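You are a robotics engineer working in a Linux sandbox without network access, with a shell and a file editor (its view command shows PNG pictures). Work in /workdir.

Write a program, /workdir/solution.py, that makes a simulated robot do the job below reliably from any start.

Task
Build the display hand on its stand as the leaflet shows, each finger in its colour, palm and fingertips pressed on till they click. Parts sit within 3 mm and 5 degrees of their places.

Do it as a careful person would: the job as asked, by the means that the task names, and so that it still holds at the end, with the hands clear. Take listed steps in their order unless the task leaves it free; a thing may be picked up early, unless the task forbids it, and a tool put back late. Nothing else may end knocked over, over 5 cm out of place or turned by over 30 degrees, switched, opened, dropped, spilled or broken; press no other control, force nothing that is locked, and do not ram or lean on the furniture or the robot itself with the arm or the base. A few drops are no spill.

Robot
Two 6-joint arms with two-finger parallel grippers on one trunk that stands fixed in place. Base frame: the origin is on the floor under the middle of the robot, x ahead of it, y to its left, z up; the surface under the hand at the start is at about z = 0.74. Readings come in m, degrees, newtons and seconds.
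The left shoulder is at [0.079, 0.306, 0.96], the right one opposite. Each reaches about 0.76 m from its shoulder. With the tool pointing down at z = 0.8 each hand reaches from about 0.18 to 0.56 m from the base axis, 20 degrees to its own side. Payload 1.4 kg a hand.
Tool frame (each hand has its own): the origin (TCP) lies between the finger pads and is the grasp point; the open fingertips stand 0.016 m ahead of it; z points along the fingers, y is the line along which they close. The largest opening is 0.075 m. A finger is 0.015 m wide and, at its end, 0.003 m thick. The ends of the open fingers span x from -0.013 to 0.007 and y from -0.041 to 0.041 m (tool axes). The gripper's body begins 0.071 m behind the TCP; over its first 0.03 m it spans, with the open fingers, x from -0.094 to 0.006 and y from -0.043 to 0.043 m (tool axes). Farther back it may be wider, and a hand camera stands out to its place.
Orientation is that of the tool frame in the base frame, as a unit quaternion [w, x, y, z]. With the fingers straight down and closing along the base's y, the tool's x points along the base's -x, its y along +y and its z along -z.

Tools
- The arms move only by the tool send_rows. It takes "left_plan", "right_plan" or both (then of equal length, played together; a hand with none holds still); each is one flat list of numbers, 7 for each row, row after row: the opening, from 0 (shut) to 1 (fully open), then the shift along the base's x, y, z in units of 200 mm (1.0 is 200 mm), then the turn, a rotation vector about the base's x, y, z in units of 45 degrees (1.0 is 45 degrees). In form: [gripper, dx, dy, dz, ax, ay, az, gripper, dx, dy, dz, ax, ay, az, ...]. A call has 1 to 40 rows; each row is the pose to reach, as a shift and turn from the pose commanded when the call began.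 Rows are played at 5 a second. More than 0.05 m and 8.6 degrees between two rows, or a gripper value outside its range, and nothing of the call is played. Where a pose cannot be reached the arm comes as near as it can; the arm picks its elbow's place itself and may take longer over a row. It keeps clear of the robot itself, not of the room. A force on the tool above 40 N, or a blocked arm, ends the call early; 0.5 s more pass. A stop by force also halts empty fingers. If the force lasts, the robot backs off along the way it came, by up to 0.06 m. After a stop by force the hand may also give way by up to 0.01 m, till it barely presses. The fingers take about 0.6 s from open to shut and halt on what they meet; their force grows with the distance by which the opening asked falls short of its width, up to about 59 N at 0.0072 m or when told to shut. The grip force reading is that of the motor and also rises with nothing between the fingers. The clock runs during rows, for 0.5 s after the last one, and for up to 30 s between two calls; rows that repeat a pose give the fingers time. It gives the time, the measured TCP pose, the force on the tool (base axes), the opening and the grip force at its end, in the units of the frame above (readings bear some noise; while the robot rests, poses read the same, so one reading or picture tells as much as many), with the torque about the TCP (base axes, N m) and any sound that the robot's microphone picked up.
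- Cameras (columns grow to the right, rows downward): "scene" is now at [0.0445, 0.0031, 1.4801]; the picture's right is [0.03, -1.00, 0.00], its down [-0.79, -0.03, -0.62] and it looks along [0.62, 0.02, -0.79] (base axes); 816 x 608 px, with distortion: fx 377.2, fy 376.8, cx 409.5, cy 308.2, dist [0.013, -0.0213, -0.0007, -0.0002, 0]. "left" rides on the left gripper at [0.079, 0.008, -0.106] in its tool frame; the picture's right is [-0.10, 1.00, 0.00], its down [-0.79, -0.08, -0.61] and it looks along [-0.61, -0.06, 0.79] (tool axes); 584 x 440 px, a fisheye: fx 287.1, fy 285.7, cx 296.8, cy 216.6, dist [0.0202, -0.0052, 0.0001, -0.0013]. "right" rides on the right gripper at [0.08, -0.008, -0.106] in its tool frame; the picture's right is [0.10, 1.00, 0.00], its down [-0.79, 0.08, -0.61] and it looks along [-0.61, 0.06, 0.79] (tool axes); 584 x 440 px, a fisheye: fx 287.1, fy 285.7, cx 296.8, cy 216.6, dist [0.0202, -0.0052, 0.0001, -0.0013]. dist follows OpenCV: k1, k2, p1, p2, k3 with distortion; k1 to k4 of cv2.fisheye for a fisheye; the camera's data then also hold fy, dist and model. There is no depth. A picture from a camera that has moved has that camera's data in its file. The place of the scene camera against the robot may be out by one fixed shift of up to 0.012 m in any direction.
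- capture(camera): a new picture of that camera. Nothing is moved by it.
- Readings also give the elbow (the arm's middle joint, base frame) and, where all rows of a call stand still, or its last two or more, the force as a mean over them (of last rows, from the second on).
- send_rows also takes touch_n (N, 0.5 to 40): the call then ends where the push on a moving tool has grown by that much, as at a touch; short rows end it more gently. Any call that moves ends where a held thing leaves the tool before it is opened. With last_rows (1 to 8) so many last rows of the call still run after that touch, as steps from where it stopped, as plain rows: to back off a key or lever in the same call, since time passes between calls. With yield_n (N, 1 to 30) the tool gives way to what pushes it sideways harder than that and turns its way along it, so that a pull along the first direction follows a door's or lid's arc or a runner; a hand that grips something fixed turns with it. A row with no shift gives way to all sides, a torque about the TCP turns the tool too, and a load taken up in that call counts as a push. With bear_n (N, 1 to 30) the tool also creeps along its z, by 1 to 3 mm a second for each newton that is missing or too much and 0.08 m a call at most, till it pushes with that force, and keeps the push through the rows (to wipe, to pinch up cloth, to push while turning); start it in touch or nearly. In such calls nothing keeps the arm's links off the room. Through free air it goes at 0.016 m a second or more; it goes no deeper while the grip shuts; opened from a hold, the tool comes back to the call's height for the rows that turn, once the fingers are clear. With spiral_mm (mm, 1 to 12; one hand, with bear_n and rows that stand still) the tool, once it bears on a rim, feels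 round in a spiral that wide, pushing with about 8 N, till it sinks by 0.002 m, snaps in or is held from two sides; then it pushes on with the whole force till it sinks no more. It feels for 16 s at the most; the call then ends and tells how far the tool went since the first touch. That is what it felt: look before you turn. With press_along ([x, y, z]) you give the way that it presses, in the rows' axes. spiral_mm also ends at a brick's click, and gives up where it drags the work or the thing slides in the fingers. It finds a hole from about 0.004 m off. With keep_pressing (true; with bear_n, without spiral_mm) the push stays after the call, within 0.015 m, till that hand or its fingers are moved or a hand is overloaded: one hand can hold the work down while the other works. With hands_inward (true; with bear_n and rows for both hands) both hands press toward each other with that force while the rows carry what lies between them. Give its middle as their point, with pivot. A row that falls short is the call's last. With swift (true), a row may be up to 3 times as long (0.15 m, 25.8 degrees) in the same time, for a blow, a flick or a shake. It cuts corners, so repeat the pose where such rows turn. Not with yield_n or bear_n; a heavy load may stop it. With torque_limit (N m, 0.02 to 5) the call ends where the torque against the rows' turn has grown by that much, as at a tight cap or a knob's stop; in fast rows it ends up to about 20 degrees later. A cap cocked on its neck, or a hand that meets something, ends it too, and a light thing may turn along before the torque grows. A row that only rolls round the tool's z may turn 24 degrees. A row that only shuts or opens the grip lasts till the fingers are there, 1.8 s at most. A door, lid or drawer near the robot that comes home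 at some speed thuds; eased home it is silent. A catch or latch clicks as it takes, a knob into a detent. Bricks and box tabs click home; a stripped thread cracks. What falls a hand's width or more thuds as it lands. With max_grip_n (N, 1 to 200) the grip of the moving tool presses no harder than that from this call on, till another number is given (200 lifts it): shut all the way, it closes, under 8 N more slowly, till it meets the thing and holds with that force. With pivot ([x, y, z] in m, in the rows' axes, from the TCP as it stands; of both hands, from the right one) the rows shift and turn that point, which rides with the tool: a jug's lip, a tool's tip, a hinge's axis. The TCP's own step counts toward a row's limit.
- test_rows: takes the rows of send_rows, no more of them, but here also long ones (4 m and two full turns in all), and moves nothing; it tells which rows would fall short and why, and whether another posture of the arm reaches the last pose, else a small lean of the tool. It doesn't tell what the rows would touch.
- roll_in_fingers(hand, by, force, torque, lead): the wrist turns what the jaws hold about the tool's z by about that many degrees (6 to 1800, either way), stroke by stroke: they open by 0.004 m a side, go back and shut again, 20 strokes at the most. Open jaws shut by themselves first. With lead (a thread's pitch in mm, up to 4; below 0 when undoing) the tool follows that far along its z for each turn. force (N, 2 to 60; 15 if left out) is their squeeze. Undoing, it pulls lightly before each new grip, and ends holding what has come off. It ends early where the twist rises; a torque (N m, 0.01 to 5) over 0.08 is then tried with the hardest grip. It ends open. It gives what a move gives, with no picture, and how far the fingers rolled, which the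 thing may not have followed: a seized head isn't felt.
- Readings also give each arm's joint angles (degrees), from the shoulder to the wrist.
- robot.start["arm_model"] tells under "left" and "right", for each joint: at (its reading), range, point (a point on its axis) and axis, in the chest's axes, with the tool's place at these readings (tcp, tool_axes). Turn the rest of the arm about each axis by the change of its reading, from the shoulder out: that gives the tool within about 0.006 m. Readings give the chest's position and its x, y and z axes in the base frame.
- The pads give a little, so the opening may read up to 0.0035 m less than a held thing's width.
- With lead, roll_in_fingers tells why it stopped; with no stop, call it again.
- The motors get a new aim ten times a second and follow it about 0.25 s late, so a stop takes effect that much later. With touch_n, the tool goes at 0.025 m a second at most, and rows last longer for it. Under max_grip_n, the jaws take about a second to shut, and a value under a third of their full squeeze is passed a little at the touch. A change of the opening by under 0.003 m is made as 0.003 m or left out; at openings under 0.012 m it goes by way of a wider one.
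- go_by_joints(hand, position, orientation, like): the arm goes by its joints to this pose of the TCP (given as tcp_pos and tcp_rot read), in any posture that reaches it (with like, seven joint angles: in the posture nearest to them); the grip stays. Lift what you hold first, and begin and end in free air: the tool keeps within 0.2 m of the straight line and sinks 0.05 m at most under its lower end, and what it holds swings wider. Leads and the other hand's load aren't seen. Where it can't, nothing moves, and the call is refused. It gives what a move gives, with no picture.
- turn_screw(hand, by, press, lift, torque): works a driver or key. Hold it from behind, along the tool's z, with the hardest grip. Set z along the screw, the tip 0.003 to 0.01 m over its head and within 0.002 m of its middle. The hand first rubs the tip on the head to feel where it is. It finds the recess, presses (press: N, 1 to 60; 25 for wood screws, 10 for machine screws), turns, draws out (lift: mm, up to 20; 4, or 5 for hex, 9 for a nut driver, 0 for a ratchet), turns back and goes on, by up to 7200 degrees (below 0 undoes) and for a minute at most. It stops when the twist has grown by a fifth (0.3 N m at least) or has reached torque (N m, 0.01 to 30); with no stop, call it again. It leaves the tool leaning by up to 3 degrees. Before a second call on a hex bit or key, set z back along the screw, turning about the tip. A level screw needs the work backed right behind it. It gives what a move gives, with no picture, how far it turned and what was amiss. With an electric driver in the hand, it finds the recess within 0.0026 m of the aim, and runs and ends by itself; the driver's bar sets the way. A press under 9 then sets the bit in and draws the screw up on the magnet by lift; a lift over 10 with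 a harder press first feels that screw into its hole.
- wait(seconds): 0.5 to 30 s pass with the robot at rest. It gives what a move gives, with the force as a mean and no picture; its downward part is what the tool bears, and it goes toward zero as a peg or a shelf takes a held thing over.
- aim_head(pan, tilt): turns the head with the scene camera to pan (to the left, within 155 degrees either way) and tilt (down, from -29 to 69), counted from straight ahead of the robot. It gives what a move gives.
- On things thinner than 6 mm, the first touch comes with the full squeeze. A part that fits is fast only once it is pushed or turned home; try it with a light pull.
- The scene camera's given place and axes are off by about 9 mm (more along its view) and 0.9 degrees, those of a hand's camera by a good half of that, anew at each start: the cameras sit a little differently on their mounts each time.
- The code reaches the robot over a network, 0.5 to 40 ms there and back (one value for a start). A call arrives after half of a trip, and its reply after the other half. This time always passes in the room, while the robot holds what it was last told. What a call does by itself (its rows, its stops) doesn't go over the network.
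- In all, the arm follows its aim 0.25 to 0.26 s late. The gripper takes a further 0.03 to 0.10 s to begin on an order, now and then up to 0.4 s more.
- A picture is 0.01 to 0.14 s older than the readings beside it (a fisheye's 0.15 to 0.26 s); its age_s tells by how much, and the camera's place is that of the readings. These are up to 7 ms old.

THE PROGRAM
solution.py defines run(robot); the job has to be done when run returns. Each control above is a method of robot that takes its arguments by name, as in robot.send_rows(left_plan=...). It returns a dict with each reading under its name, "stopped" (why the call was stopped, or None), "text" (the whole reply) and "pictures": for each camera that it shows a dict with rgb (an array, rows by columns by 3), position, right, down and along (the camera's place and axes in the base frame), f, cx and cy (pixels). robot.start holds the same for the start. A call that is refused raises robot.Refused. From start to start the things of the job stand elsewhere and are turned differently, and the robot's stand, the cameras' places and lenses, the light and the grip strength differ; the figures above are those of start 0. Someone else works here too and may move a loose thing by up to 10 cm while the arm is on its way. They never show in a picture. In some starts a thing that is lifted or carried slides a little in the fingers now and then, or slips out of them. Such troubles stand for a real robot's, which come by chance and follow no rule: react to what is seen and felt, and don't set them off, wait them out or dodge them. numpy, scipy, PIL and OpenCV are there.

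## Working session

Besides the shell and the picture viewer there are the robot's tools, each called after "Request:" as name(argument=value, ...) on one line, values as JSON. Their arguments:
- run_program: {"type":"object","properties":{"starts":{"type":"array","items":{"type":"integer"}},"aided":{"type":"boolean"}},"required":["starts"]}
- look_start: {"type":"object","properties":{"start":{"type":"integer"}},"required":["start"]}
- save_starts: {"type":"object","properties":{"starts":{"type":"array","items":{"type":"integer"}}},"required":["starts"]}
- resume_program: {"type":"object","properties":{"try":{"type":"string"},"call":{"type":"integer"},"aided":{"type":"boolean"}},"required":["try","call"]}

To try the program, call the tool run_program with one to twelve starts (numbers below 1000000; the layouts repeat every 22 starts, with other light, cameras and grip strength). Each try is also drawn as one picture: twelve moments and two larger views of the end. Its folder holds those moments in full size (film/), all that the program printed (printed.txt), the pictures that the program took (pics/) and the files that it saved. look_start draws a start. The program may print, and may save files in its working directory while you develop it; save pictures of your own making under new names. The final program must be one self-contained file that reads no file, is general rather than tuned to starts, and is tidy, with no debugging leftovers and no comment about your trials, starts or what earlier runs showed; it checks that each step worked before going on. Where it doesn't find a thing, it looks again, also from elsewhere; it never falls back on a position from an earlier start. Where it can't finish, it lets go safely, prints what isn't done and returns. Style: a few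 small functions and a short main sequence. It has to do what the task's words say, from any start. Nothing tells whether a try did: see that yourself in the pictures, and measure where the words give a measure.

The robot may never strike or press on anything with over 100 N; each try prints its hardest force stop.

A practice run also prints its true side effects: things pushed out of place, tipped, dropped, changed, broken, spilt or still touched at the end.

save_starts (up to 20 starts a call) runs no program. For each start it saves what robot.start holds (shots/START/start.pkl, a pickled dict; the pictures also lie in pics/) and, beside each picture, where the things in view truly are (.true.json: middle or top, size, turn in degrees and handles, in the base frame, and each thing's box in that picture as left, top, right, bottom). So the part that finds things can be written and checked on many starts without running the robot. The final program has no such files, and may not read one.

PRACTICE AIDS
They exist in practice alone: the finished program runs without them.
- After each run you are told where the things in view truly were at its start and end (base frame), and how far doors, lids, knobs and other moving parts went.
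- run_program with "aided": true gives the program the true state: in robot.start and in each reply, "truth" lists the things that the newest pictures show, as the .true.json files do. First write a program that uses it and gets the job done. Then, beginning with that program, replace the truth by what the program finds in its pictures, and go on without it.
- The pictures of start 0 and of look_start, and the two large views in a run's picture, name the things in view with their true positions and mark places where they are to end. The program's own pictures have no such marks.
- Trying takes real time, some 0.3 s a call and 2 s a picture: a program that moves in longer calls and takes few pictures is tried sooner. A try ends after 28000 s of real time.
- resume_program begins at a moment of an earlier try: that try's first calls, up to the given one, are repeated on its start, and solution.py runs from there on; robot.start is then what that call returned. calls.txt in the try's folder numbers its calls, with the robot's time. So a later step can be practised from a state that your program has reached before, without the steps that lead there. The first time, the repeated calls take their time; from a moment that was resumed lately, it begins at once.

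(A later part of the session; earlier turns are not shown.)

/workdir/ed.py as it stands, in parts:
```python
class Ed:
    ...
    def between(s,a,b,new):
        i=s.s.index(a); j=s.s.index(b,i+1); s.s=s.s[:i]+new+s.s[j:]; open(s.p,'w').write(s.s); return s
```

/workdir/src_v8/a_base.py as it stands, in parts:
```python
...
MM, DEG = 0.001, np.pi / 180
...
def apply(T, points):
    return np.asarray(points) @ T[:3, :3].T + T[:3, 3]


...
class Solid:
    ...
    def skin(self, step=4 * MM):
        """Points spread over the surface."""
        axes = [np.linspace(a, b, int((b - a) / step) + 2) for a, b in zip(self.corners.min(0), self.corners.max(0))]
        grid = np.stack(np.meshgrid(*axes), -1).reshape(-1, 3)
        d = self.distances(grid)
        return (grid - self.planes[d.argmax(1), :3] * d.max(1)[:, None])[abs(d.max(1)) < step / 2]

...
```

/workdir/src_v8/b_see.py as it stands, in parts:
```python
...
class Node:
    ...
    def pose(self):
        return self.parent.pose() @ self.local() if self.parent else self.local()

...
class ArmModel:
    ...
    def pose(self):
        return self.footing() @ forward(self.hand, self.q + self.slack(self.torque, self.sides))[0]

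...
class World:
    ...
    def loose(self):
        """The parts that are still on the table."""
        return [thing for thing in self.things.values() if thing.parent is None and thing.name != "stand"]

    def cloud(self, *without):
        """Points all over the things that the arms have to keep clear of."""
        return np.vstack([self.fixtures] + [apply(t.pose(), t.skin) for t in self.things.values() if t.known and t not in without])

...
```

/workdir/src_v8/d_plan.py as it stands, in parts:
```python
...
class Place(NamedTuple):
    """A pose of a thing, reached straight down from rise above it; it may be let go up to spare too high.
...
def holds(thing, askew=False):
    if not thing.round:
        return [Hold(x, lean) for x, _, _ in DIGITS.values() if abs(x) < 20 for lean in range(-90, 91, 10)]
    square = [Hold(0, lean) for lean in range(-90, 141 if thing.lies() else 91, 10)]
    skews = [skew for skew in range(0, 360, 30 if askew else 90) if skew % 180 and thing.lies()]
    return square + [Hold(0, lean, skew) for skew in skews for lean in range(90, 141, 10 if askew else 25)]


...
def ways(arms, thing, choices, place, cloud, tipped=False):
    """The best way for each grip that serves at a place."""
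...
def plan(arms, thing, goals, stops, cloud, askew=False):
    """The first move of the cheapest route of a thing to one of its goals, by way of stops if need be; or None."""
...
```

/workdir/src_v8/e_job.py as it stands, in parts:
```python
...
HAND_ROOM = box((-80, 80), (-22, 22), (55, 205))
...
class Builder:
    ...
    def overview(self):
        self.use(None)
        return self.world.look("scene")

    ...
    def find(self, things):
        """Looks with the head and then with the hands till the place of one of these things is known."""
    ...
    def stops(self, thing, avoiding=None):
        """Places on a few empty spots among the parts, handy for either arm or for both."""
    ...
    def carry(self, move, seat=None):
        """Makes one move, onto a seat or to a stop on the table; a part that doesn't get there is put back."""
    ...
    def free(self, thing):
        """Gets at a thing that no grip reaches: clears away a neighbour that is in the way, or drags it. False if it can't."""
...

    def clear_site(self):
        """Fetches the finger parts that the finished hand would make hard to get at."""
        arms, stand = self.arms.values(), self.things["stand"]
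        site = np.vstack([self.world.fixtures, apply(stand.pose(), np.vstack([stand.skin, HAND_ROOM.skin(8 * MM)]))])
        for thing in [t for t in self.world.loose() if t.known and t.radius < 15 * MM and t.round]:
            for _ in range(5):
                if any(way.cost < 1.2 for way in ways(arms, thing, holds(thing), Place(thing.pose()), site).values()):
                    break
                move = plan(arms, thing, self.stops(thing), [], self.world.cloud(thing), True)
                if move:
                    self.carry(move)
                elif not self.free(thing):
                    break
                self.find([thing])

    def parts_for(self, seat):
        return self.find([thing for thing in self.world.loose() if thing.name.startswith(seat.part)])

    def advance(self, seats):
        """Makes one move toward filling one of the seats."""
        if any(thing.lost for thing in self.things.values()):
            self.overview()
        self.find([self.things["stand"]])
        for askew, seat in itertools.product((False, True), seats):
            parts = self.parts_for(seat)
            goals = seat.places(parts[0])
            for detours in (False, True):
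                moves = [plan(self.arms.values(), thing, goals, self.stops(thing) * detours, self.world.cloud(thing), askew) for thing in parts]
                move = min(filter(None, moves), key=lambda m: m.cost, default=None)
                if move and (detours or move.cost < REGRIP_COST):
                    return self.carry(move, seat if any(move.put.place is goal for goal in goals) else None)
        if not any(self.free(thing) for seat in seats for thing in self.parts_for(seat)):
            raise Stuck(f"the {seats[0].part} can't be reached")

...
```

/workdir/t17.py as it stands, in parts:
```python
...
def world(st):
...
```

View /workdir/v/a.png

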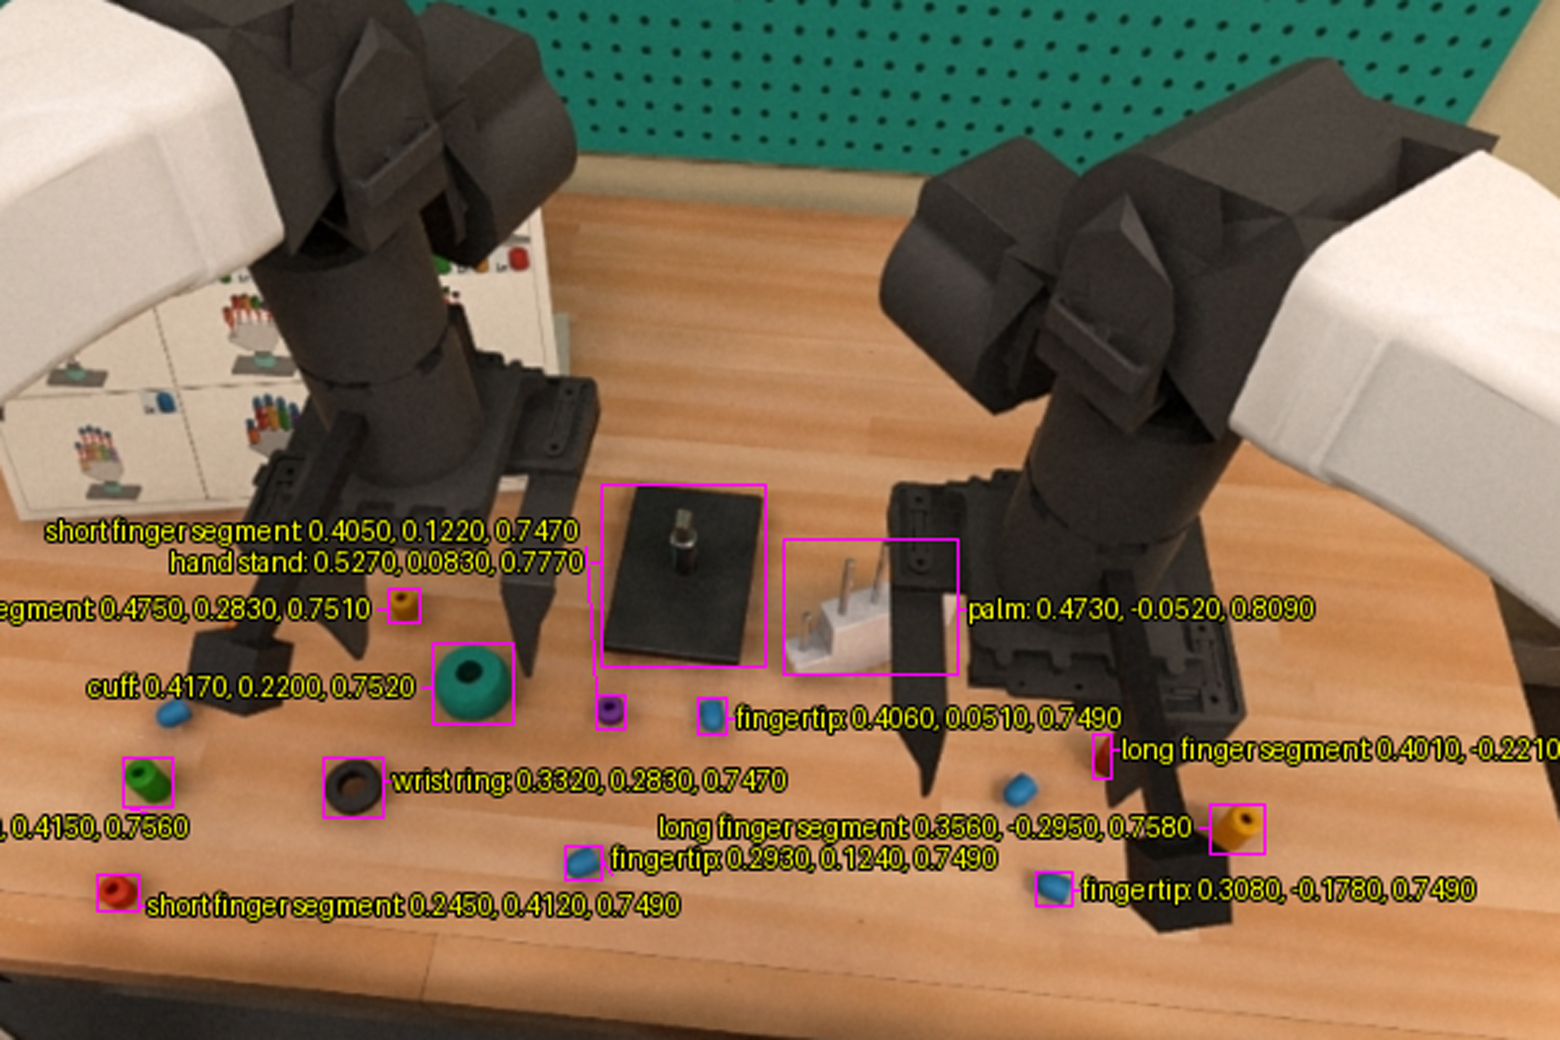

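```bash
cd /workdir && python3 - <<'E'
from ed import Ed
e=Ed('src/e_job.py')
e.between('    def clear_site(self):','    def parts_for(','''    def refresh(self):
        """Looks over the table again if something wasn't where it had been."""
        if any(thing.lost for thing in self.things.values()):
            self.overview()
        self.find([self.things["stand"]])

    def clear_site(self):
        """Fetches the finger parts that the finished hand would make hard to get at."""
        arms, stand = self.arms.values(), self.things["stand"]
        finished = np.vstack([stand.skin, HAND_ROOM.skin(8 * MM)])
        for thing in [t for t in self.world.loose() if t.known and t.radius < 15 * MM and t.round]:
            for _ in range(5):
                site = np.vstack([self.world.fixtures, apply(stand.pose(), finished)])
                if any(way.cost < 1.2 for way in ways(arms, thing, holds(thing), Place(thing.pose()), site).values()):
                    break
                move = plan(arms, thing, self.stops(thing), [], self.world.cloud(thing), True)
                if move:
                    self.carry(move)
                elif not self.free(thing):
                    break
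                self.refresh()
                self.find([thing])

''')
e('''        if any(thing.lost for thing in self.things.values()):
            self.overview()
        self.find([self.things["stand"]])
        for askew''','''        self.refresh()
        for askew''')
E
cat src/a_base.py; sed -n 1,330p src/b_see.py
```

```text
"""Builds the display hand on its stand: cuff, wrist ring, palm, long and short segments, fingertips.

One Kalman filter holds the poses of all parts together with the errors of both arms and their
cameras, and is fed with the parts' outlines in every picture. Grips are chosen by inverse
kinematics and a clearance model; a part that can't go straight to its place is set down in between.
"""
import itertools
from contextlib import suppress
from functools import partial
from typing import NamedTuple

import cv2
import numpy as np
from scipy.spatial import ConvexHull, cKDTree
from scipy.spatial.transform import Rotation

MM, DEG = 0.001, np.pi / 180
TABLE = 0.74
UP = np.array([0, 0, 1.0])
SIDE = {"left": 1, "right": -1}


# ---------------------------------------------------------------- geometry

def unit(v):
    return v / np.linalg.norm(v, axis=-1, keepdims=True)


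def turn(x=0.0, y=0.0, z=0.0):
    """The rotation matrix of a rotation vector."""
    return cv2.Rodrigues(np.array([x, y, z], float))[0]


def frame(p=(0, 0, 0), R=np.eye(3)):
    T = np.eye(4)
    T[:3, :3], T[:3, 3] = R, p
    return T


def inverse(T):
    return frame(-T[:3, :3].T @ T[:3, 3], T[:3, :3].T)


def apply(T, points):
    return np.asarray(points) @ T[:3, :3].T + T[:3, 3]


def rotvec(R):
    return Rotation.from_matrix(R[:3, :3]).as_rotvec()


def adjoint(T):
    A = np.zeros((6, 6))
    A[:3, :3] = A[3:, 3:] = T[:3, :3]
    A[:3, 3:] = np.cross(T[:3, 3], T[:3, :3].T).T
    return A


def heading(v):
    return np.arctan2(v[1], v[0])


def wrap(angle, period=2 * np.pi):
    return (angle + period / 2) % period - period / 2


# ---------------------------------------------------------------- arm kinematics

UPPER_ARM, FOREARM, WRIST = 0.264, np.array([-0.06, 0, 0.245]), 0.0739
WRIST_TO_TCP = np.array([0.044, 0, 0.1663])
LOWEST, HIGHEST = np.radians([-140, -88, 14, -88, -88, -118]), np.radians([140, 118, 175, 88, 88, 118])


def shoulder(hand):
    return np.array([0.06, 0.3 * SIDE[hand], 0.96])


def tool_axes(yaw, lean):
    """Fingers down and closing level, leaning toward the direction yaw."""
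    return turn(z=yaw) @ turn(y=np.pi - lean)


def forward(hand, q):
    """The tool's frame, and a point and an axis for each joint."""
    R = turn(z=q[0])
    points, across = [shoulder(hand), shoulder(hand) + 0.02 * R[:, 0]], R[:, 1]
    for angle, link in zip(q[1:4], (UPPER_ARM * UP, FOREARM, WRIST * UP)):
        R = R @ turn(y=angle)
        points.append(points[-1] + R @ link)
    swing, R = R[:, 0], R @ turn(x=q[4]) @ turn(z=q[5])
    return (frame(points[-1] + R @ WRIST_TO_TCP, R), np.array(points + points[-1:]),
            np.array([UP, across, across, across, swing, R[:, 2]]))


def joints_for(hand, T):
    """The joint angles that give a tool frame; None beyond the arm's length."""
    w = apply(T, -WRIST_TO_TCP) - shoulder(hand)
    M = turn(z=-heading(w)) @ T[:3, :3]
    pitch = np.arctan2(M[0, 2], M[2, 2]) % (2 * np.pi)
    r, z = np.hypot(w[0], w[1]) - 0.02 - WRIST * np.sin(pitch), w[2] - WRIST * np.cos(pitch)
    fore = np.linalg.norm(FOREARM)
    cosine = (r * r + z * z - UPPER_ARM ** 2 - fore ** 2) / (2 * UPPER_ARM * fore)
    if abs(cosine) > 1:
        return None
    bend = np.arccos(cosine)
    lift = np.arctan2(r, z) - np.arctan2(fore * np.sin(bend), UPPER_ARM + fore * cosine)
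    elbow = bend + np.arctan2(-FOREARM[0], FOREARM[2])
    return np.array([heading(w), lift, elbow, pitch - lift - elbow, -np.arcsin(M[1, 2]), np.arctan2(M[1, 0], M[1, 1])])


def gravity_torque(hand, q):
    T, points, axes = forward(hand, q)
    masses = np.array([0, 1.47, 0.98, 0.47, 0.40, 0.85])
    centres = np.vstack([(points[:-1] + points[1:]) / 2, apply(T, [-0.03, 0, -0.097])])
    moments = np.cumsum((masses[:, None] * centres)[::-1], 0)[::-1] - np.cumsum(masses[::-1])[::-1, None] * points
    return (np.cross(moments, -9.81 * UP) * axes).sum(1)


# ---------------------------------------------------------------- shapes

class Solid:
    """A convex piece, given by its corners in mm. The outline of a shiny one isn't measured."""

    def __init__(self, corners, shiny=False):
        self.corners, self.shiny = np.asarray(corners, float) * MM, shiny
        self.planes = np.unique(ConvexHull(self.corners).equations.round(6), axis=0)
        self.middle = (self.corners.min(0) + self.corners.max(0)) / 2
        self.reach = np.linalg.norm(self.corners - self.middle, axis=1).max()

    def distances(self, points):
        return points @ self.planes[:, :3].T + self.planes[:, 3]

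    def skin(self, step=4 * MM):
        """Points spread over the surface."""
        axes = [np.linspace(a, b, int((b - a) / step) + 2) for a, b in zip(self.corners.min(0), self.corners.max(0))]
        grid = np.stack(np.meshgrid(*axes), -1).reshape(-1, 3)
        d = self.distances(grid)
        return (grid - self.planes[d.argmax(1), :3] * d.max(1)[:, None])[abs(d.max(1)) < step / 2]

    def entered_at(self, origin, rays):
        """How far along each ray the solid begins; infinite for a miss."""
        rate = rays @ self.planes[:, :3].T + 1e-12
        t = -self.distances(origin) / rate
        near, far = np.where(rate < 0, t, 0).max(1), np.where(rate > 0, t, np.inf).min(1)
        return np.where(near < far, near, np.inf)


def lathe(profile, x=0, sides=32, shiny=False):
    angles = np.arange(sides) * 2 * np.pi / sides
    return Solid([(x + r * np.cos(a), r * np.sin(a), z) for r, z in profile for a in angles], shiny)


def bead(diameter, height, chamfer):
    r = diameter / 2
    return lathe([(r - chamfer, 0), (r, chamfer), (r, height - chamfer), (r - chamfer, height)])


def slab(outline, thickness, shiny=False):
    return Solid([(x, y, z) for x, z in outline for y in (-thickness / 2, thickness / 2)], shiny)


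def box(xs, ys, zs, shiny=False):
    return Solid(list(itertools.product(xs, ys, zs)), shiny)


# finger colour: (pin's x on the palm, height of its foot, lengths of its segments), in mm
DIGITS = {"orange": (-62, 35, (34,)), "red": (-36, 69, (31, 18)), "yellow": (-12, 69, (36, 22)),
          "green": (12, 69, (32, 19)), "purple": (36, 69, (25, 15))}
PIN_RADIUS, PIN_STUB = 3, 11
PLATE, CUFF_HEIGHT, RING_HEIGHT, TENON_TOP = 14, 24, 14, 74
PLATE_CORNERS = [(sx * (75 - i), sy * (50 - j), z) for sx in (1, -1) for sy in (1, -1)
                 for z, i, j in ((0, 2, 2), (2, 2, 0), (2, 0, 2), (12, 2, 0), (12, 0, 2), (PLATE, 2, 2))]
STAND_SHAPE = [Solid(PLATE_CORNERS), lathe([(9, PLATE), (9, 52)], sides=12, shiny=True),
               box((-7.5, 7.5), (-4, 4), (52, TENON_TOP), shiny=True)]
CUFF_SHAPE = [lathe([(26.8, 0), (27.05, 2.4), (27.05, 10.5), (25, 17.8), (22.9, 23.3), (21, CUFF_HEIGHT)])]
RING_SHAPE = [bead(38.05, RING_HEIGHT, 2.9)]
TIP_SHAPE = [lathe([(8.45, 0), (8.87, 0.45), (8.87, 12.3), (8, 16), (6.05, 19), (3.05, 21)])]
PALM_WEIGHT = 1.1
PALM_SHAPE = [slab([(-27.3, 0), (27.3, 0), (46.7, 26.7), (46.7, 69), (-46.7, 69), (-46.7, 26.7)], 24.3),
              slab([(-27.3, 0), (0, 0), (0, 34.9), (-71.7, 34.9), (-71.7, 25.7)], 24.3)]
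PALM_SHAPE += [lathe([(PIN_RADIUS, foot), (PIN_RADIUS, foot + sum(lengths) + PIN_STUB)], x, 8, shiny=True)
               for x, foot, lengths in DIGITS.values()]

# One finger's outline as its camera sees it: (x, distance from the pad's face, z) in the tool's axes, in mm.
FINGER = np.array([(6.5, 23.2, -52.1), (6.1, 21.3, -45.9), (6.1, 13.9, -28), (6.1, 7.6, -13), (5.5, 5.6, 0), (5.9, 2.6, 15.3),
                   (4.6, 0, 16), (-6, 0, 16), (-19.3, 0, 1), (-28.8, 0, -14), (-38.9, 0, -29)])
FINGER_PIECES = [[(x, y, z) for z, back, thick in levels for x in (6, back) for y in (0, thick)]
                 for levels in ([(16, -6, 2.8), (1, -19.3, 5.5), (-13, -28.3, 7.6)], [(-13, -28.3, 7.6), (-45, -55, 21.3)],
                                [(-45, -55, 21.3), (-71, -94, 24)])]
FINGER_SOLIDS = {side: [Solid(np.multiply(piece, (1, side, 1))) for piece in FINGER_PIECES] for side in (1, -1)}
GRIPPER_SOLIDS = [box((-96, 8), (-52, 52), (-112, -55)), box((68, 104), (-24, 24), (-135, -97)),
                  box((0, 80), (-18, 18), (-135, -105)), lathe([(36, -205), (36, -110)], -44, 8)]
LINK_SOLIDS = [lathe([(radius, -50), (radius, length + 50)], sides=8, shiny=True) for radius, length in ((65, 264), (75, 252), (55, 74))]
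OPEN = 0.075


# ---------------------------------------------------------------- pictures

WOOD = np.array([215.0, 160, 115])
GAMMA = 1.4
# colour: (range of hue, least saturation, how far outside the true outline its edge shows in px)
COLOURS = {"red": ((-12, 15), 0.68, 0), "orange": ((15, 30), 0.74, 0), "yellow": ((30, 52), 0.72, 0),
           "green": ((75, 135), 0.45, 0), "teal": ((155, 187), 0.45, -0.2), "blue": ((190, 222), 0.45, -0.22),
           "purple": ((255, 335), 0.38, 0), "white": (None, None, -0.1), "dark": (None, None, -0.15)}


def white_balance(rgb):
    """The gains that give the table's wood its standard colour."""
    pixels = rgb[::3, ::3].reshape(-1, 3) + 1.0
    r, g, b = pixels.T
    wood = (r > 90) & (r > 1.08 * g) & (g > 1.02 * b) & (r < 1.9 * g) & (r < 3.2 * b) & (r > 1.3 * b) & (r < 254)
    return (WOOD / np.median(pixels[wood], 0) if wood.sum() > 500 else np.ones(3)).astype(np.float32)


def sample(image, uv):
    uv = uv.astype(np.float32)
    return cv2.remap(image, uv[..., 0], uv[..., 1], cv2.INTER_LINEAR, borderMode=cv2.BORDER_REPLICATE)


class Picture:
    """One picture with its lens. Points are given in the camera's axes."""

    def __init__(self, shot, gain):
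        self.fisheye, self.k = shot["model"] == "fisheye", np.array(shot["dist"], float)
        self.focal, self.centre = np.array([shot["f"], shot["fy"]]), np.array([shot["cx"], shot["cy"]])
        self.size = np.array(shot["rgb"].shape[1::-1])
        self.rgb = shot["rgb"] * gain / np.float32(255)
        self.linear = self.rgb ** np.float32(GAMMA)
        self.hsv = cv2.split(cv2.cvtColor(cv2.GaussianBlur(self.rgb, (0, 0), 0.7), cv2.COLOR_RGB2HSV))
        self.masks = {}

    def pixels(self, X):
        k = self.k
        if self.fisheye:
            r = np.hypot(X[..., 0], X[..., 1]) + 1e-12
            angle = np.arctan2(r, X[..., 2])
            a = np.minimum(angle ** 2, 1.8)
            scale = angle * (1 + a * (k[0] + a * (k[1] + a * (k[2] + a * k[3])))) / r
            return X[..., :2] * scale[..., None] * self.focal + self.centre
        m = X[..., :2] / X[..., 2:]
        a = np.minimum((m * m).sum(-1, keepdims=True), 2.2)
        skew = 2 * m * (m @ k[[3, 2]])[..., None] + a * k[[3, 2]]
        return (m * (1 + a * (k[0] + a * (k[1] + a * k[4]))) + skew) * self.focal + self.centre

    def rays(self, uv):
        m = (uv - self.centre) / self.focal
        for _ in range(5):
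            r = np.linalg.norm(m, axis=-1, keepdims=True) + 1e-12
            ray = np.concatenate([m / r * np.sin(r), np.cos(r)] if self.fisheye else [m, np.ones_like(r)], -1)
            m = m + (uv - self.pixels(ray)) / self.focal
        return unit(ray)

    def slopes(self, X, normals):
        """How far the pixels of X move along their normals for each twist of the thing."""
        moved = self.pixels(X + 1e-5 * np.eye(3)[:, None]) - self.pixels(X)
        g = (moved * normals).sum(-1).T / 1e-5
        return np.hstack([g, np.cross(X, g)])

    def shows(self, uv):
        inside = ((uv > 5) & (uv < self.size - 6)).all(-1)
        return inside & (np.linalg.norm(uv - self.centre, axis=-1) < (290 if self.fisheye else np.inf))

    def mask(self, colour, lax=False):
        """Where a colour shows; if lax, also where it may show in shade or sheen."""
        if (colour, lax) not in self.masks:
            hue, saturation, value = self.hsv
            if colour == "dark":
                mask = (value < 0.45) & (saturation * value < 0.16)
            elif colour == "white":
                mask = (value > 0.42 - 0.12 * lax) * np.clip((0.42 - saturation) / 0.14, 0, 1)
            elif colour == "wood":
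                mask = (hue > 12) & (hue < 42) & (saturation > 0.25) & (saturation < 0.72) & (value > 0.35)
            else:
                (low, high), least, _ = COLOURS[colour]
                wider, paler, darkest = (6, 0.05, 0.12) if high < 60 else (25, 0.25, 0.06)
                mask = (hue - low + wider * lax) % 360 < high - low + 2 * wider * lax
                mask = mask & (saturation > least - paler * lax) & (value > darkest) | (value < 0.08) & (lax and colour == "blue")
            self.masks[colour, lax] = mask.astype(np.float32)
        return self.masks[colour, lax]

    def blobs(self, colour):
        """The middle and the area of each patch of a colour."""
        mask = cv2.morphologyEx(self.mask(colour), cv2.MORPH_CLOSE, np.ones((3, 3)))
        outlines = cv2.findContours(mask.astype(np.uint8), cv2.RETR_LIST, cv2.CHAIN_APPROX_NONE)[0]
        moments = [cv2.moments(o) for o in outlines if cv2.contourArea(o, True) < -10]
        return [(np.array([m["m10"], m["m01"]]) / m["m00"], m["m00"]) for m in moments]

    def outline(self, corners):
        """Points along the outline of a convex piece, their pixels and their outward normals."""
        ahead = unit(corners.mean(0))
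        depth = corners @ ahead
        if depth.min() < 0.005 or ahead[2] < 0.3:
            return np.zeros((0, 3)), np.zeros((0, 2)), np.zeros((0, 2))
        right = unit(np.array([ahead[2], 0, -ahead[0]]))
        flat = corners @ np.array([right, np.cross(ahead, right)]).T / depth[:, None] * self.focal[0]
        start = cv2.convexHull(flat.astype(np.float32), returnPoints=False)[:, 0]
        end = np.roll(start, -1)
        run = np.r_[0, np.cumsum(np.linalg.norm(flat[end] - flat[start], axis=1) + 1e-9)]
        count = int(np.clip(run[-1] / 2.5, 20, 200))
        at = np.interp((np.arange(count) + 0.5) / count * run[-1], run, np.arange(len(run)))
        first, last = corners[start[at.astype(int)]], corners[end[at.astype(int)]]
        return self.along(first + (last - first) * (at % 1)[:, None], last - first)

    def along(self, X, tangents):
        uv = self.pixels(X)
        return X, uv, unit(self.pixels(X + 1e-4 * unit(tangents)) - uv)[:, ::-1] * (1, -1)

    def match(self, colour, uv, normals, reach):
        """The shift at which an outline best holds a colour and has none of it outside, and how well."""
        step = max(1, reach / 14)
        shifts = np.mgrid[-reach:reach + 0.1:step, -reach:reach + 0.1:step].reshape(2, -1).T
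        band = np.clip(np.ptp(uv, axis=0).max() / 12, 1.5, 3 + step) * normals
        at, masks = uv + shifts[:, None], (self.mask(colour), self.mask(colour, lax=True))
        scores = np.maximum(*((sample(mask, at - band) - sample(mask, at + band)).mean(1) for mask in masks))
        near = scores >= scores.max() - 0.03
        near &= np.linalg.norm(shifts - shifts[scores.argmax()], axis=1) <= 3 * step
        return scores.max(), shifts[near].mean(0)

    def edges(self, colour, uv, normals, reach):
        """How far out along each normal the edge of a colour lies; nan where there is none."""
        t = np.arange(-reach - 2, reach + 2.01, 0.5)
        line = uv[:, None] + normals[:, None] * t[:, None]
        profile, member = sample(self.linear, line), sample(self.mask(colour), line)
        inner = (profile * member[..., None]).sum((0, 1)) / (member.sum() + 1e-9)
        outer = profile[:, -2:].mean(1)
        contrast = unit(inner + 1e-9) * (colour != "dark") - outer / np.sqrt((outer ** 2).sum(1, keepdims=True) + 0.01)
        level = (profile * unit(contrast + 1e-9)[:, None]).sum(2)
        fall = cv2.filter2D(level, -1, np.array([[1, 2, 2, 0, -2, -2, -1]]) / 5)[:, 3:-3]
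        crests = fall[:, 1:-1] * (fall[:, 1:-1] >= np.maximum(fall[:, :-2], fall[:, 2:]))
        k = (crests * (1 - 0.4 * (t[4:-4] / (reach + 0.5)) ** 2)).argmax(1) + 1
        rows = np.arange(len(k))
        before, peak, after = fall[rows, k - 1], fall[rows, k], fall[rows, k + 1]
        offset = t[k + 3] + np.clip((before - after) / np.minimum(before - 2 * peak + after, -1e-9) / 4, -0.5, 0.5)
        held = sample(self.mask(colour, lax=True), uv[:, None] + normals[:, None] * (offset[:, None] - (2, 3))[..., None]).max(1)
        sound = (crests[rows, k - 1] > 0.02) & (held > 0.4)
        return np.where(sound, offset - COLOURS[colour][2], np.nan)


# ---------------------------------------------------------------- the filter

class Belief:
    """Mean and covariance of the small corrections to all poses and to the arms' models."""

    def __init__(self):
        self.x, self.P = np.zeros(0), np.zeros((0, 0))

    def block(self, spread):
        first = len(self.x)
        self.x, self.P = np.pad(self.x, (0, len(spread))), np.pad(self.P, (0, len(spread)))
        self.fade(slice(first, len(self.x)), 0, spread)
        return slice(first, len(self.x))

    def state(self):
        return self.x.copy(), self.P.copy()

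    def fade(self, block, keep, spread):
        """Keeps a share of what is known of a block and adds noise to it."""
        self.x[block] *= keep
        self.P[block] *= keep
        self.P[:, block] *= keep
        self.P[block, block] += np.diag(np.square(spread))

    def fuse(self, prior, H, b):
        """One Gauss-Newton step from a prior, with evidence H, b linearised at the present mean."""
        x, P = prior
        used = np.flatnonzero(np.diag(H))
        H = H[np.ix_(used, used)]
        gain = np.linalg.solve(np.eye(len(used)) + H @ P[np.ix_(used, used)], H @ P[used])
        P = P - P[:, used] @ gain
        self.P = (P + P.T) / 2
        self.x = x + self.P[:, used] @ (b[used] + H @ (self.x - x)[used])


class Node:
    """A frame that rides on a parent, or on the room; the filter corrects it about a pivot."""

    def __init__(self, belief):
        self.belief, self.block = belief, belief.block(np.zeros(6))
        self.parent, self.pivot, self.rest = None, np.eye(4), np.eye(4)

    def put(self, parent, T, spread, pivot=None):
        """Sets the frame anew in its parent's axes; spread is in mm and degrees."""
        self.parent, self.pivot = parent, frame(T[:3, 3] if pivot is None else pivot)
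        self.rest = inverse(self.pivot) @ T
        self.loosen(spread, keep=0)

    def loosen(self, spread, keep=1):
        self.belief.fade(self.block, keep, np.multiply(spread, [MM] * 3 + [DEG] * 3))

    def local(self):
        x = self.belief.x[self.block]
        return self.pivot @ frame(x[:3], turn(*x[3:])) @ self.rest

    def pose(self):
        return self.parent.pose() @ self.local() if self.parent else self.local()

    def twists(self):
        """The frame's twist in the room for each of the filter's corrections."""
        J = self.parent.twists() if self.parent else np.zeros((6, len(self.belief.x)))
        pivot = self.pivot @ frame(self.belief.x[self.block][:3])
        J[:, self.block] = adjoint(self.parent.pose() @ pivot if self.parent else pivot)
        return J


class ArmModel:
    """Where a tool truly is: its readings corrected for the base, joint offsets, flex, play and a passing rest."""
    FLEX = np.radians([0, 0.04, 0.02, 0.5, 0.7, 0])
    REST = np.radians([0.08, 0.06, 0.06, 0.12, 0.12, 0.15])

    def __init__(self, belief, hand, q):
        self.belief, self.hand, self.q, self.sides = belief, hand, q, np.zeros(6)
        self.base = belief.block([10 * MM] * 3 + [1 * DEG] * 2)
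        self.errors = belief.block(np.r_[[2 * DEG] * 6, np.radians([0, 0.08, 0.1, 0.3, 0.5, 0.5]), [0.15 * DEG] * 6, self.REST])
        self.moved_to(q)

    def moved_to(self, q):
        keep = 0.9 * np.exp(-np.linalg.norm(q - self.q) / 0.4)
        self.belief.fade(slice(self.errors.stop - 6, self.errors.stop), keep, self.REST * np.sqrt(1 - keep ** 2))
        self.q, self.torque, self.sides = q, gravity_torque(self.hand, q), self.sides_at(q)

    def came_from(self, q):
        """Notes the way by which the joints made the last stretch to their readings."""
        now, self.q = self.q, q
        self.q, self.sides = now, self.sides_at(now)

    def sides_at(self, q):
        """On which side of its play each joint lies: where gravity holds it, else behind its last motion."""
        trailing = np.clip(self.sides - (q - self.q) / (0.15 * DEG), -1, 1)
        return np.clip(trailing + gravity_torque(self.hand, q) / 0.08, -1, 1)

    def slack(self, torque, sides):
        offset, flex, play, rest = self.belief.x[self.errors].reshape(4, 6)
        return offset + (self.FLEX + flex) * torque + play * sides + rest

    def footing(self):
        x, at = self.belief.x[self.base], shoulder(self.hand)
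        return frame(at + x[:3], turn(*x[3:])) @ frame(-at)

    def pose(self):
        return self.footing() @ forward(self.hand, self.q + self.slack(self.torque, self.sides))[0]

    def twists(self):
        _, points, axes = forward(self.hand, self.q + self.slack(self.torque, self.sides))
        joints = adjoint(self.footing()) @ np.hstack([np.cross(points, axes), axes]).T
        J = np.zeros((6, len(self.belief.x)))
        J[:, self.base] = adjoint(frame(apply(self.footing(), shoulder(self.hand))))[:, :5]
        J[:, self.errors] = np.hstack([joints, joints * self.torque, joints * self.sides, joints])
        return J

    def solids(self, width, from_hand):
        """The arm's pieces and their poses; from its own hand camera only the gripper shows."""
        T, points, _ = forward(self.hand, self.q + self.slack(self.torque, self.sides))
        placed = [(solid, T @ frame([0, side * width / 2, 0])) for side in (1, -1) for solid in FINGER_SOLIDS[side]]
        placed += [(solid, T) for solid in GRIPPER_SOLIDS[:1 if from_hand else None]]
        for link, a, b in zip([] if from_hand else LINK_SOLIDS, points[1:], points[2:]):
            placed.append((link, frame(a, turn(z=heading(b - a)) @ turn(y=np.arccos(unit(b - a)[2])))))
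        return [(solid, self.footing() @ T) for solid, T in placed]

    def readings_for(self, T, exact=True):
        """The joint readings at which the tool is truly at T; None beyond the arm's length."""
        q = joints_for(self.hand, inverse(self.footing()) @ T)
        if q is None or not exact:
            return None if q is None else q - self.slack(0, 0)
        torque = gravity_torque(self.hand, q)
        return q - self.slack(torque, self.sides_at(q - self.slack(torque, self.sides)))


class Thing(Node):
    """A part of the kit. Its frame lies under its middle, with z up as it stands in the finished hand."""

    def __init__(self, belief, name, colour, solids):
        super().__init__(belief)
        self.name, self.colour, self.solids = name, colour, solids
        self.skin = np.vstack([solid.skin() for solid in solids])
        self.radius, self.height = solids[0].corners[:, 1].max(), solids[0].corners[:, 2].max()
        self.round, self.weight = len(solids) == 1, PALM_WEIGHT * (name == "palm")
        self.known = self.lost = False
        self.may_lie, self.may_have_toppled, self.failures = colour == "blue", False, []

    def middle(self):
        return apply(self.pose(), self.solids[0].middle)

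    def bearer(self):
        """The stand for a fitted part, else the thing itself."""
        return self.parent.bearer() if isinstance(self.parent, Thing) else self

    def gap(self):
        """How far a fitted part shows above its seat."""
        return self.local()[2, 3] - self.pivot[2, 3]

    def lies(self):
        return bool(abs(self.pose()[2, 2]) < 0.5)

    def resting_poses(self):
        """The ways it can lie on the table with its middle over the origin."""
        yaws = np.arange(0, 360, 15 if self.round else 6) * DEG
        turns = [np.eye(3)] if self.round else [turn(z=yaw) for yaw in yaws]
        if self.round and self.may_lie:
            turns += [turn(z=yaw) @ turn(y=np.pi / 2) for yaw in yaws]
        middle, corners = self.solids[0].middle, self.solids[0].corners
        return [frame(np.r_[-(R @ middle)[:2], TABLE - (corners @ R[2]).min()], R) for R in turns]

    def stop_poses(self):
        """The ways to set it down between two grips: upright, or lying if it lies now."""
        poses = self.resting_poses()
        return poses[:1] + poses[1::3] * self.lies() if self.round else poses[::5]

    def unsettle(self, mm):
        """Allows for its having slid by some mm: on the table, on its pin or between the fingers."""
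        if self.parent is None:
            spins = min(mm * 0.04 / self.solids[0].reach, 10) * (not self.round or self.lies())
            self.loosen([mm, mm, 0, 0, 0, spins])
        elif isinstance(self.parent, Thing):
            self.loosen(np.multiply(mm, [0.1, 0.1, 1, 0.1, 0.1, 0 if self.round else 0.5]))
        else:
            self.loosen(np.multiply(mm, [1, 0.1, 1, 0.2, 2, 0.2] if self.round else [1, 0.1, 1, 0.7, 2, 0.7]))

    def lay(self, T, spread=10):
        """Takes it to rest on the table at about T."""
        self.put(None, T, [0, 0, 0.1, 0, 0, 0], apply(T, self.solids[0].middle))
        self.unsettle(spread)
        self.known, self.lost, self.may_have_toppled = True, False, self.round and self.may_lie

    def drop(self):
```

```bash
cd /workdir && sed -n 330,640p src/b_see.py
```

```text
    def drop(self):
        """Takes it to have fallen to somewhere on the table."""
        self.lay(frame(self.middle() * (1, 1, 0)) @ self.resting_poses()[0])
        self.lost = True


class Sight:
    """Finds the things in one picture and corrects the filter by their outlines."""

    def __init__(self, world, picture, camera, screens):
        self.world, self.belief, self.things = world, world.belief, list(world.things.values())
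        self.picture, self.camera, self.screens = picture, camera, screens
        self.fits, self.expected = {}, set()

    def colour(self, thing):
        """Seen from below, a held fingertip lies in the gripper's shade."""
        shaded = thing.colour == "blue" and thing.parent is self.camera.parent and thing.middle()[2] > self.camera.pose()[2, 3]
        return "dark" if shaded else thing.colour

    def solids_in_view(self):
        view = inverse(self.camera.pose())
        placed = [(thing, view @ thing.pose()) for thing in self.things if thing.known and not thing.lost]
        return [(thing, solid, T) for thing, T in placed for solid in thing.solids] + [(None, *s) for s in self.screens]

    def contour(self, thing, T, solids):
        """The unhidden part of a thing's outline at T, and what share of the whole that is."""
        pieces = [(s, self.picture.outline(apply(T, s.corners))) for s in thing.solids if not s.shiny]
        X, uv, normals = (np.vstack(column) for column in zip(*(piece for _, piece in pieces)))
        owner = np.concatenate([np.full(len(piece[0]), thing.solids.index(s)) for s, piece in pieces])
        seen, outer = self.picture.shows(uv), np.ones(len(uv), bool)
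        if seen.any():
            rays, depth = self.picture.rays(uv + 2 * normals), np.linalg.norm(X, axis=1)
            for index, solid in enumerate(thing.solids if not thing.round else []):
                outer &= (owner == index) | np.isinf(solid.entered_at(inverse(T)[:3, 3], rays @ T[:3, :3]))
            nearest, alike = np.full(len(uv), np.inf), np.zeros(len(uv), bool)
            for other, solid, S in solids:
                middle = apply(S, solid.middle)
                if other is not thing and (middle @ middle - (rays @ middle).max() ** 2) < solid.reach ** 2:
                    entry = solid.entered_at(inverse(S)[:3, 3], rays @ S[:3, :3])
                    colour = "white" if solid.shiny else other.colour if other else "dark"
                    alike[entry < nearest], nearest = colour == self.colour(thing), np.minimum(nearest, entry)
            seen &= ~alike & (nearest > depth + 1 * MM)
        seen &= outer
        return X[seen], uv[seen], normals[seen], seen.sum() / max(outer.sum(), 1)

    def relative(self, thing):
        view = inverse(self.camera.pose())
        return view @ thing.pose(), adjoint(view) @ (thing.twists() - self.camera.twists())

    def sight_roughly(self, ignored):
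        """Looks for each thing, the largest first, as far around its place as the filter leaves open."""
        eye, found, solids = self.camera.pose()[:3, 3], [], self.solids_in_view()
        known = [thing for thing in self.things if thing.known and not thing.lost and thing not in ignored]
        for thing in sorted(known, key=lambda t: np.linalg.norm(t.middle() - eye) / t.solids[0].reach):
            T, J = self.relative(thing)
            X, uv, normals, share = self.contour(thing, T, solids)
            if share < 0.3 or len(uv) < 12 or np.linalg.norm(T[:3, 3]) > (0.55 if self.picture.fisheye else 2):
                continue
            if share > 0.7:
                self.expected.add(thing)
            G = self.picture.slopes(np.tile(X.mean(0), (2, 1)), np.eye(2)) @ J
            doubt = np.sqrt(np.linalg.eigvalsh(G @ self.belief.P @ G.T)[1])
            score, shift = self.picture.match(self.colour(thing), uv, normals, np.clip(3.5 * doubt, 2, 60))
            if score > (0.55 if doubt > 3 else 0.4) and (share > 0.55 or doubt < 3):
                found.append(thing)
                if doubt > 1:
                    weight = (1 + 0.015 * np.ptp(uv, axis=0).max()) ** -2
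                    self.belief.fuse((self.belief.x, self.belief.P), weight * G.T @ G, weight * G.T @ shift)
                    solids = self.solids_in_view()
        return found

    def evidence(self, colour, X, uv, normals, reach):
        """What the edges near an outline say of its twist, allowing for an unknown blur and shift; and their fit."""
        offsets = self.picture.edges(colour, uv, normals, reach)
        trust = np.where((apply(self.camera.pose(), X)[:, 2] < TABLE + 3 * MM) & (colour == "dark"), 0.2, 1)
        weights = trust * np.nan_to_num(1 / (1 + (offsets / (0.4 * reach)) ** 2) ** 2)
        A = np.hstack([self.picture.slopes(X, normals), normals, np.ones((len(X), 1))])
        weighted = A.T * weights / 0.5 ** 2
        H, b = weighted @ A + np.diag([0] * 6 + [0.2 ** -2] * 3), weighted @ np.nan_to_num(offsets)
        K = H[:6, 6:] @ np.linalg.inv(H[6:, 6:])
        return H[:6, :6] - K @ H[6:, :6], b[:6] - K @ b[6:], weights.sum() / trust.sum()

    def sight_closely(self, things, prior, reaches=(5, 3, 2, 2)):
        for reach in reaches:
            H, b, solids, self.fits = np.zeros_like(prior[1]), np.zeros_like(prior[0]), self.solids_in_view(), {}
            for thing in things:
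                T, J = self.relative(thing)
                X, uv, normals, _ = self.contour(thing, T, solids)
                if len(uv) >= 10:
                    Ht, bt, self.fits[thing] = self.evidence(self.colour(thing), X, uv, normals, reach)
                    H, b = H + J.T @ Ht @ J, b + J.T @ bt
            self.belief.fuse(prior, H, b)

    def try_pose(self, thing, T, solids):
        """Slides and spins a pose on the table till its outline lies on the picture's edges."""
        view = inverse(self.camera.pose())
        for reach in (4, 3, 2, 2):
            X, uv, normals, share = self.contour(thing, view @ T, solids)
            if share < 0.55 or len(uv) < 10:
                return 0, T
            H, b, fit = self.evidence(thing.colour, X, uv, normals, reach)
            pivot = frame(apply(T, thing.solids[0].middle))
            J = adjoint(view @ pivot)[:, [0, 1, 2, 5]]
            x = np.linalg.solve(J.T @ H @ J + np.diag([1e4, 1e4, 1e5, 30]), J.T @ b)
            T = pivot @ frame(x[:3], turn(z=x[3])) @ inverse(pivot) @ T
        return fit if sample(self.picture.mask("wood"), uv[None] + 4 * normals).mean() > 0.4 else 0, T

    def candidates(self, thing):
        """(fit, pose) for each patch of its colour that could be this thing on the table, and isn't the leaflet or a fitted part."""
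        camera, solids = self.camera.pose(), self.solids_in_view()
        rests, out = thing.resting_poses(), []
        elsewhere = self.world.cloud(*(other for other in self.things if other.parent is None or other.bearer() is thing)) - camera[:3, 3]
        for middle, area in self.picture.blobs(thing.colour):
            ray = camera[:3, :3] @ self.picture.rays(middle)
            span = (TABLE + thing.height / 2 - camera[2, 3]) / min(ray[2], -1e-3)
            spot, size = camera[:3, 3] + span * ray, thing.solids[0].reach / span * self.picture.focal[0]
            if not (0.25 < area / size ** 2 < 8 and 0.1 < spot[0] < 0.9 and abs(spot[1]) < 0.75):
                continue
            if np.linalg.norm(np.cross(elsewhere, ray), axis=1).min(initial=1) < 8 * MM:
                continue
            guesses = []
            for rest in rests:
                T = frame(np.r_[spot[:2], 0]) @ rest
                _, uv, normals, share = self.contour(thing, inverse(camera) @ T, [])
                if share > 0.55:
                    score, shift = self.picture.match(thing.colour, uv, normals, np.ceil(0.3 * size))
                    ray = camera[:3, :3] @ self.picture.rays(middle + shift)
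                    moved = camera[:3, 3] + (spot[2] - camera[2, 3]) / ray[2] * ray
                    guesses.append((score, frame(moved - spot) @ T))
            guesses = sorted((g for g in guesses if g[0] > 0.4), key=lambda g: -g[0])[:6]
            out += sorted((self.try_pose(thing, T, solids) for _, T in guesses), key=lambda c: -c[0])[:1]
        return out

    def recover(self, missing):
        """Gives patches that nothing explains to the missing things that they fit best."""
        offers = [(fit, thing, T) for thing in missing for fit, T in self.candidates(thing)
                  if fit > (0.8 if self.picture.fisheye and not thing.round else 0.55)]
        near = lambda thing, T: 0.1 * min(np.linalg.norm((thing.pose() - T)[:2, 3]), 0.2) / 0.2 * thing.known
        found = []
        for fit, thing, T in sorted(offers, key=lambda o: near(*o[1:]) - o[0]):
            spot = apply(T, thing.solids[0].middle)
            if thing.name == "stand" and thing.known:
                if np.linalg.norm(thing.middle() - spot) > 0.15:
                    continue
                T = T @ frame(R=turn(z=np.pi * (T[:3, 0] @ thing.pose()[:3, 0] < 0)))
            if thing not in found and all(np.linalg.norm(other.middle() - spot) > 0.75 * (other.radius + thing.radius)
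                                          for other in self.things if other.known and not other.lost and other.bearer() is not thing):
                T[2, 3] = TABLE - (thing.solids[0].corners @ T[2, :3]).min()
                thing.lay(T, 20)
                found.append(thing)
        return found

    def reconsider(self, thing):
        """Tries the other ways in which a round thing may lie."""
        spot, solids = frame(thing.middle() * (1, 1, 0)), self.solids_in_view()
        tried = [self.try_pose(thing, T, solids) for T in [thing.pose()] + [spot @ T for T in thing.resting_poses()[::3]]]
        scores = [fit - np.linalg.norm(apply(T, thing.solids[0].middle) - thing.middle()) / 0.05 for fit, T in tried]
        fit, T = tried[np.argmax(scores)]
        if fit > 0.6 and max(scores) > scores[0] + 0.1:
            thing.lay(T, 3)
        return fit > 0.6

    def sight_all(self, state, shifted=(), ignored=()):
        """Corrects the filter from a state, allowing for some things to have shifted; gives those that show."""
        self.belief.x, self.belief.P = state[0].copy(), state[1].copy()
        for thing in shifted:
            thing.unsettle(4)
        prior, found = self.belief.state(), self.sight_roughly(ignored)
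        self.sight_closely(found, prior)
        return found

    def misfits(self, least):
        return {thing for thing in self.things if self.fits.get(thing, thing not in self.expected) < least}

    def study(self):
        """Corrects the filter by all that shows, looks for what is missing, and tells how well each thing fits."""
        state = self.belief.state()
        found, doubtful = self.sight_all(state), self.misfits(0.45)
        if doubtful:
            bearers = {t.bearer() for t in doubtful} - {t.bearer() for t, fit in self.fits.items() if fit > 0.6}
            found = self.sight_all(state, doubtful | bearers)
            ignored = self.misfits(0.45) | self.misfits(0.6) & doubtful
            self.sight_all(state, doubtful - ignored | bearers & {t.bearer() for t in doubtful - ignored}, ignored)
        fits, again = self.fits, []
        for thing in self.things:
            if thing in self.expected and thing.parent is None:
                if thing in found and thing.may_have_toppled and fits.get(thing, 0) < 0.75 and self.reconsider(thing):
                    again.append(thing)
                thing.lost = thing not in [*fits, *again]
        again += self.recover([thing for thing in self.things if thing.lost or not thing.known])
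        for thing in found:
            thing.lost = False
        self.sight_closely(again, self.belief.state(), (3, 2))
        self.fits = {**fits, **self.fits}
        for thing in self.fits:
            thing.unsettle(0.1)
        return self.fits

    def upright_card(self):
        """Points over the leaflet, whose foot is the lower edge of a large white patch at the back."""
        mask = cv2.morphologyEx((self.picture.mask("white") > 0.5).astype(np.uint8), cv2.MORPH_CLOSE, np.ones((5, 5)))
        cv2.drawContours(mask, cv2.findContours(mask, cv2.RETR_EXTERNAL, cv2.CHAIN_APPROX_SIMPLE)[0], -1, 1, -1)
        mask = cv2.morphologyEx(mask, cv2.MORPH_OPEN, np.ones((61, 31)))
        camera = self.camera.pose()
        rays = self.picture.rays(np.argwhere(mask[:-1, ::4] > mask[1:, ::4])[:, ::-1] * (4.0, 1)) @ camera[:3, :3].T
        feet = camera[:3, 3] + rays * (TABLE - camera[2, 3]) / rays[:, 2:]
        feet = feet[(feet[:, 0] > 0.55) & (feet[:, 0] < 0.95) & (abs(feet[:, 1]) < 0.7)]
        return (feet[:, None] + np.arange(0, 0.26, 0.01)[:, None] * UP).reshape(-1, 3)

    def measure_mount(self, width):
        """Corrects a hand camera's place on its gripper by the outline of the two open fingers."""
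        at = np.arange(0.1, len(FINGER) - 1, 0.125)
        steps = np.diff(FINGER, axis=0)[at.astype(int)]
        points = (FINGER[at.astype(int)] + steps * (at % 1)[:, None]) * MM + (0, width / 2, 0)
        points, steps = np.vstack([points, points * (1, -1, 1)]), np.vstack([-steps, steps * (1, -1, 1)])
        prior, view = self.belief.state(), inverse(self.camera.local())
        X, _, normals = self.picture.along(apply(view, points), steps @ view[:3, :3].T)
        shifts = np.mgrid[-16:17:2, -16:17:2, -20:21:2].reshape(3, -1).T * MM
        uv = self.picture.pixels(X[::2] - (shifts @ view[:3, :3].T)[:, None])
        light = np.minimum(cv2.GaussianBlur(self.picture.hsv[2], (0, 0), 1.5), 0.6)
        scores = (sample(light, uv + 3 * normals[::2]) - sample(light, uv - 3 * normals[::2])).mean(1)
        self.belief.x[self.camera.block][:3] += shifts[(scores - 0.4 * np.linalg.norm(shifts, axis=1)).argmax()]
        for reach in (5, 3, 2, 2):
            view = inverse(self.camera.local())
            H, b, fit = self.evidence("dark", *self.picture.along(apply(view, points), steps @ view[:3, :3].T), reach)
            J = adjoint(inverse(self.camera.pose())) @ (self.camera.parent.twists() - self.camera.twists())
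            self.belief.fuse(prior, J.T @ H @ J, J.T @ b)
        return fit


def kit(belief):
    """All things of the job, by name."""
    things = [Thing(belief, "stand", "dark", STAND_SHAPE), Thing(belief, "cuff", "teal", CUFF_SHAPE),
              Thing(belief, "wrist ring", "dark", RING_SHAPE), Thing(belief, "palm", "white", PALM_SHAPE)]
    for colour, (_, _, lengths) in DIGITS.items():
        things += [Thing(belief, f"{kind} {colour} segment", colour, [bead(diameter, length, 2)])
                   for kind, diameter, length in zip(("long", "short"), (20.8, 19.05), lengths)]
    things += [Thing(belief, f"fingertip {n + 1}", "blue", TIP_SHAPE) for n in range(len(DIGITS))]
    return {thing.name: thing for thing in things}


def tool_reading(reading, hand):
    w, x, y, z = reading[hand + "_tcp_rot"]
    return frame(reading[hand + "_tcp_pos"], Rotation.from_quat([x, y, z, w]).as_matrix())


def joint_reading(reading, hand):
    """The joint angles, sharpened by the finer reading of the tool's position."""
    sign = -SIDE[hand]
    q = np.radians(np.delete(reading[hand + "_joint angles"], 2) - (0, 0, 0, 0, 90, 0)) * (sign, 1, 1, 1, sign, sign)
    T, points, axes = forward(hand, q)
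    J = np.cross(axes, T[:3, 3] - points).T
    return q + J.T @ np.linalg.solve(J @ J.T + 0.02 * np.eye(3), reading[hand + "_tcp_pos"] - T[:3, 3])


def camera_reading(shot):
    U, _, V = np.linalg.svd(np.array([shot["right"], shot["down"], shot["along"]]).T)
    return frame(shot["position"], U @ V)


class World:
    """All that is known of the things, the arms and the cameras."""

    def __init__(self, robot):
        self.robot, self.belief = robot, Belief()
        self.reading = start = robot.start
        shots = start["pictures"]
        self.things, self.fixtures = kit(self.belief), np.zeros((0, 3))
        self.gains = {name: white_balance(shot["rgb"]) for name, shot in shots.items()}
        self.cameras = {name: Node(self.belief) for name in shots}
        self.cameras["scene"].put(None, camera_reading(shots["scene"]), [10, 10, 10, 0.7, 0.7, 0.7])
        self.arms = {hand: ArmModel(self.belief, hand, joint_reading(start, hand)) for hand in SIDE}
        for hand, arm in self.arms.items():
            mount = inverse(tool_reading(start, hand)) @ camera_reading(shots[hand])
            self.cameras[hand].put(arm, mount, [5, 5, 5, 0.3, 0.3, 0.3])
            self.sight(hand, shots[hand]).measure_mount(start[hand + "_width"])

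    def take(self, reading):
        self.reading = reading
        for hand, arm in self.arms.items():
            q = joint_reading(reading, hand)
            if abs(q - arm.q).max() > 0.05 * DEG:
                arm.moved_to(q)

    def loose(self):
        """The parts that are still on the table."""
        return [thing for thing in self.things.values() if thing.parent is None and thing.name != "stand"]

    def cloud(self, *without):
        """Points all over the things that the arms have to keep clear of."""
        return np.vstack([self.fixtures] + [apply(t.pose(), t.skin) for t in self.things.values() if t.known and t not in without])

    def look(self, name):
        return self.sight(name).study()

    def sight(self, name, shot=None):
        shot = shot or self.robot.capture(camera=name)["pictures"][name]
        view = inverse(self.cameras[name].pose())
        screens = [(solid, view @ T) for hand, arm in self.arms.items() for solid, T in arm.solids(self.reading[hand + "_width"], hand == name)]
        return Sight(self, Picture(shot, self.gains[name]), self.cameras[name], screens)
```

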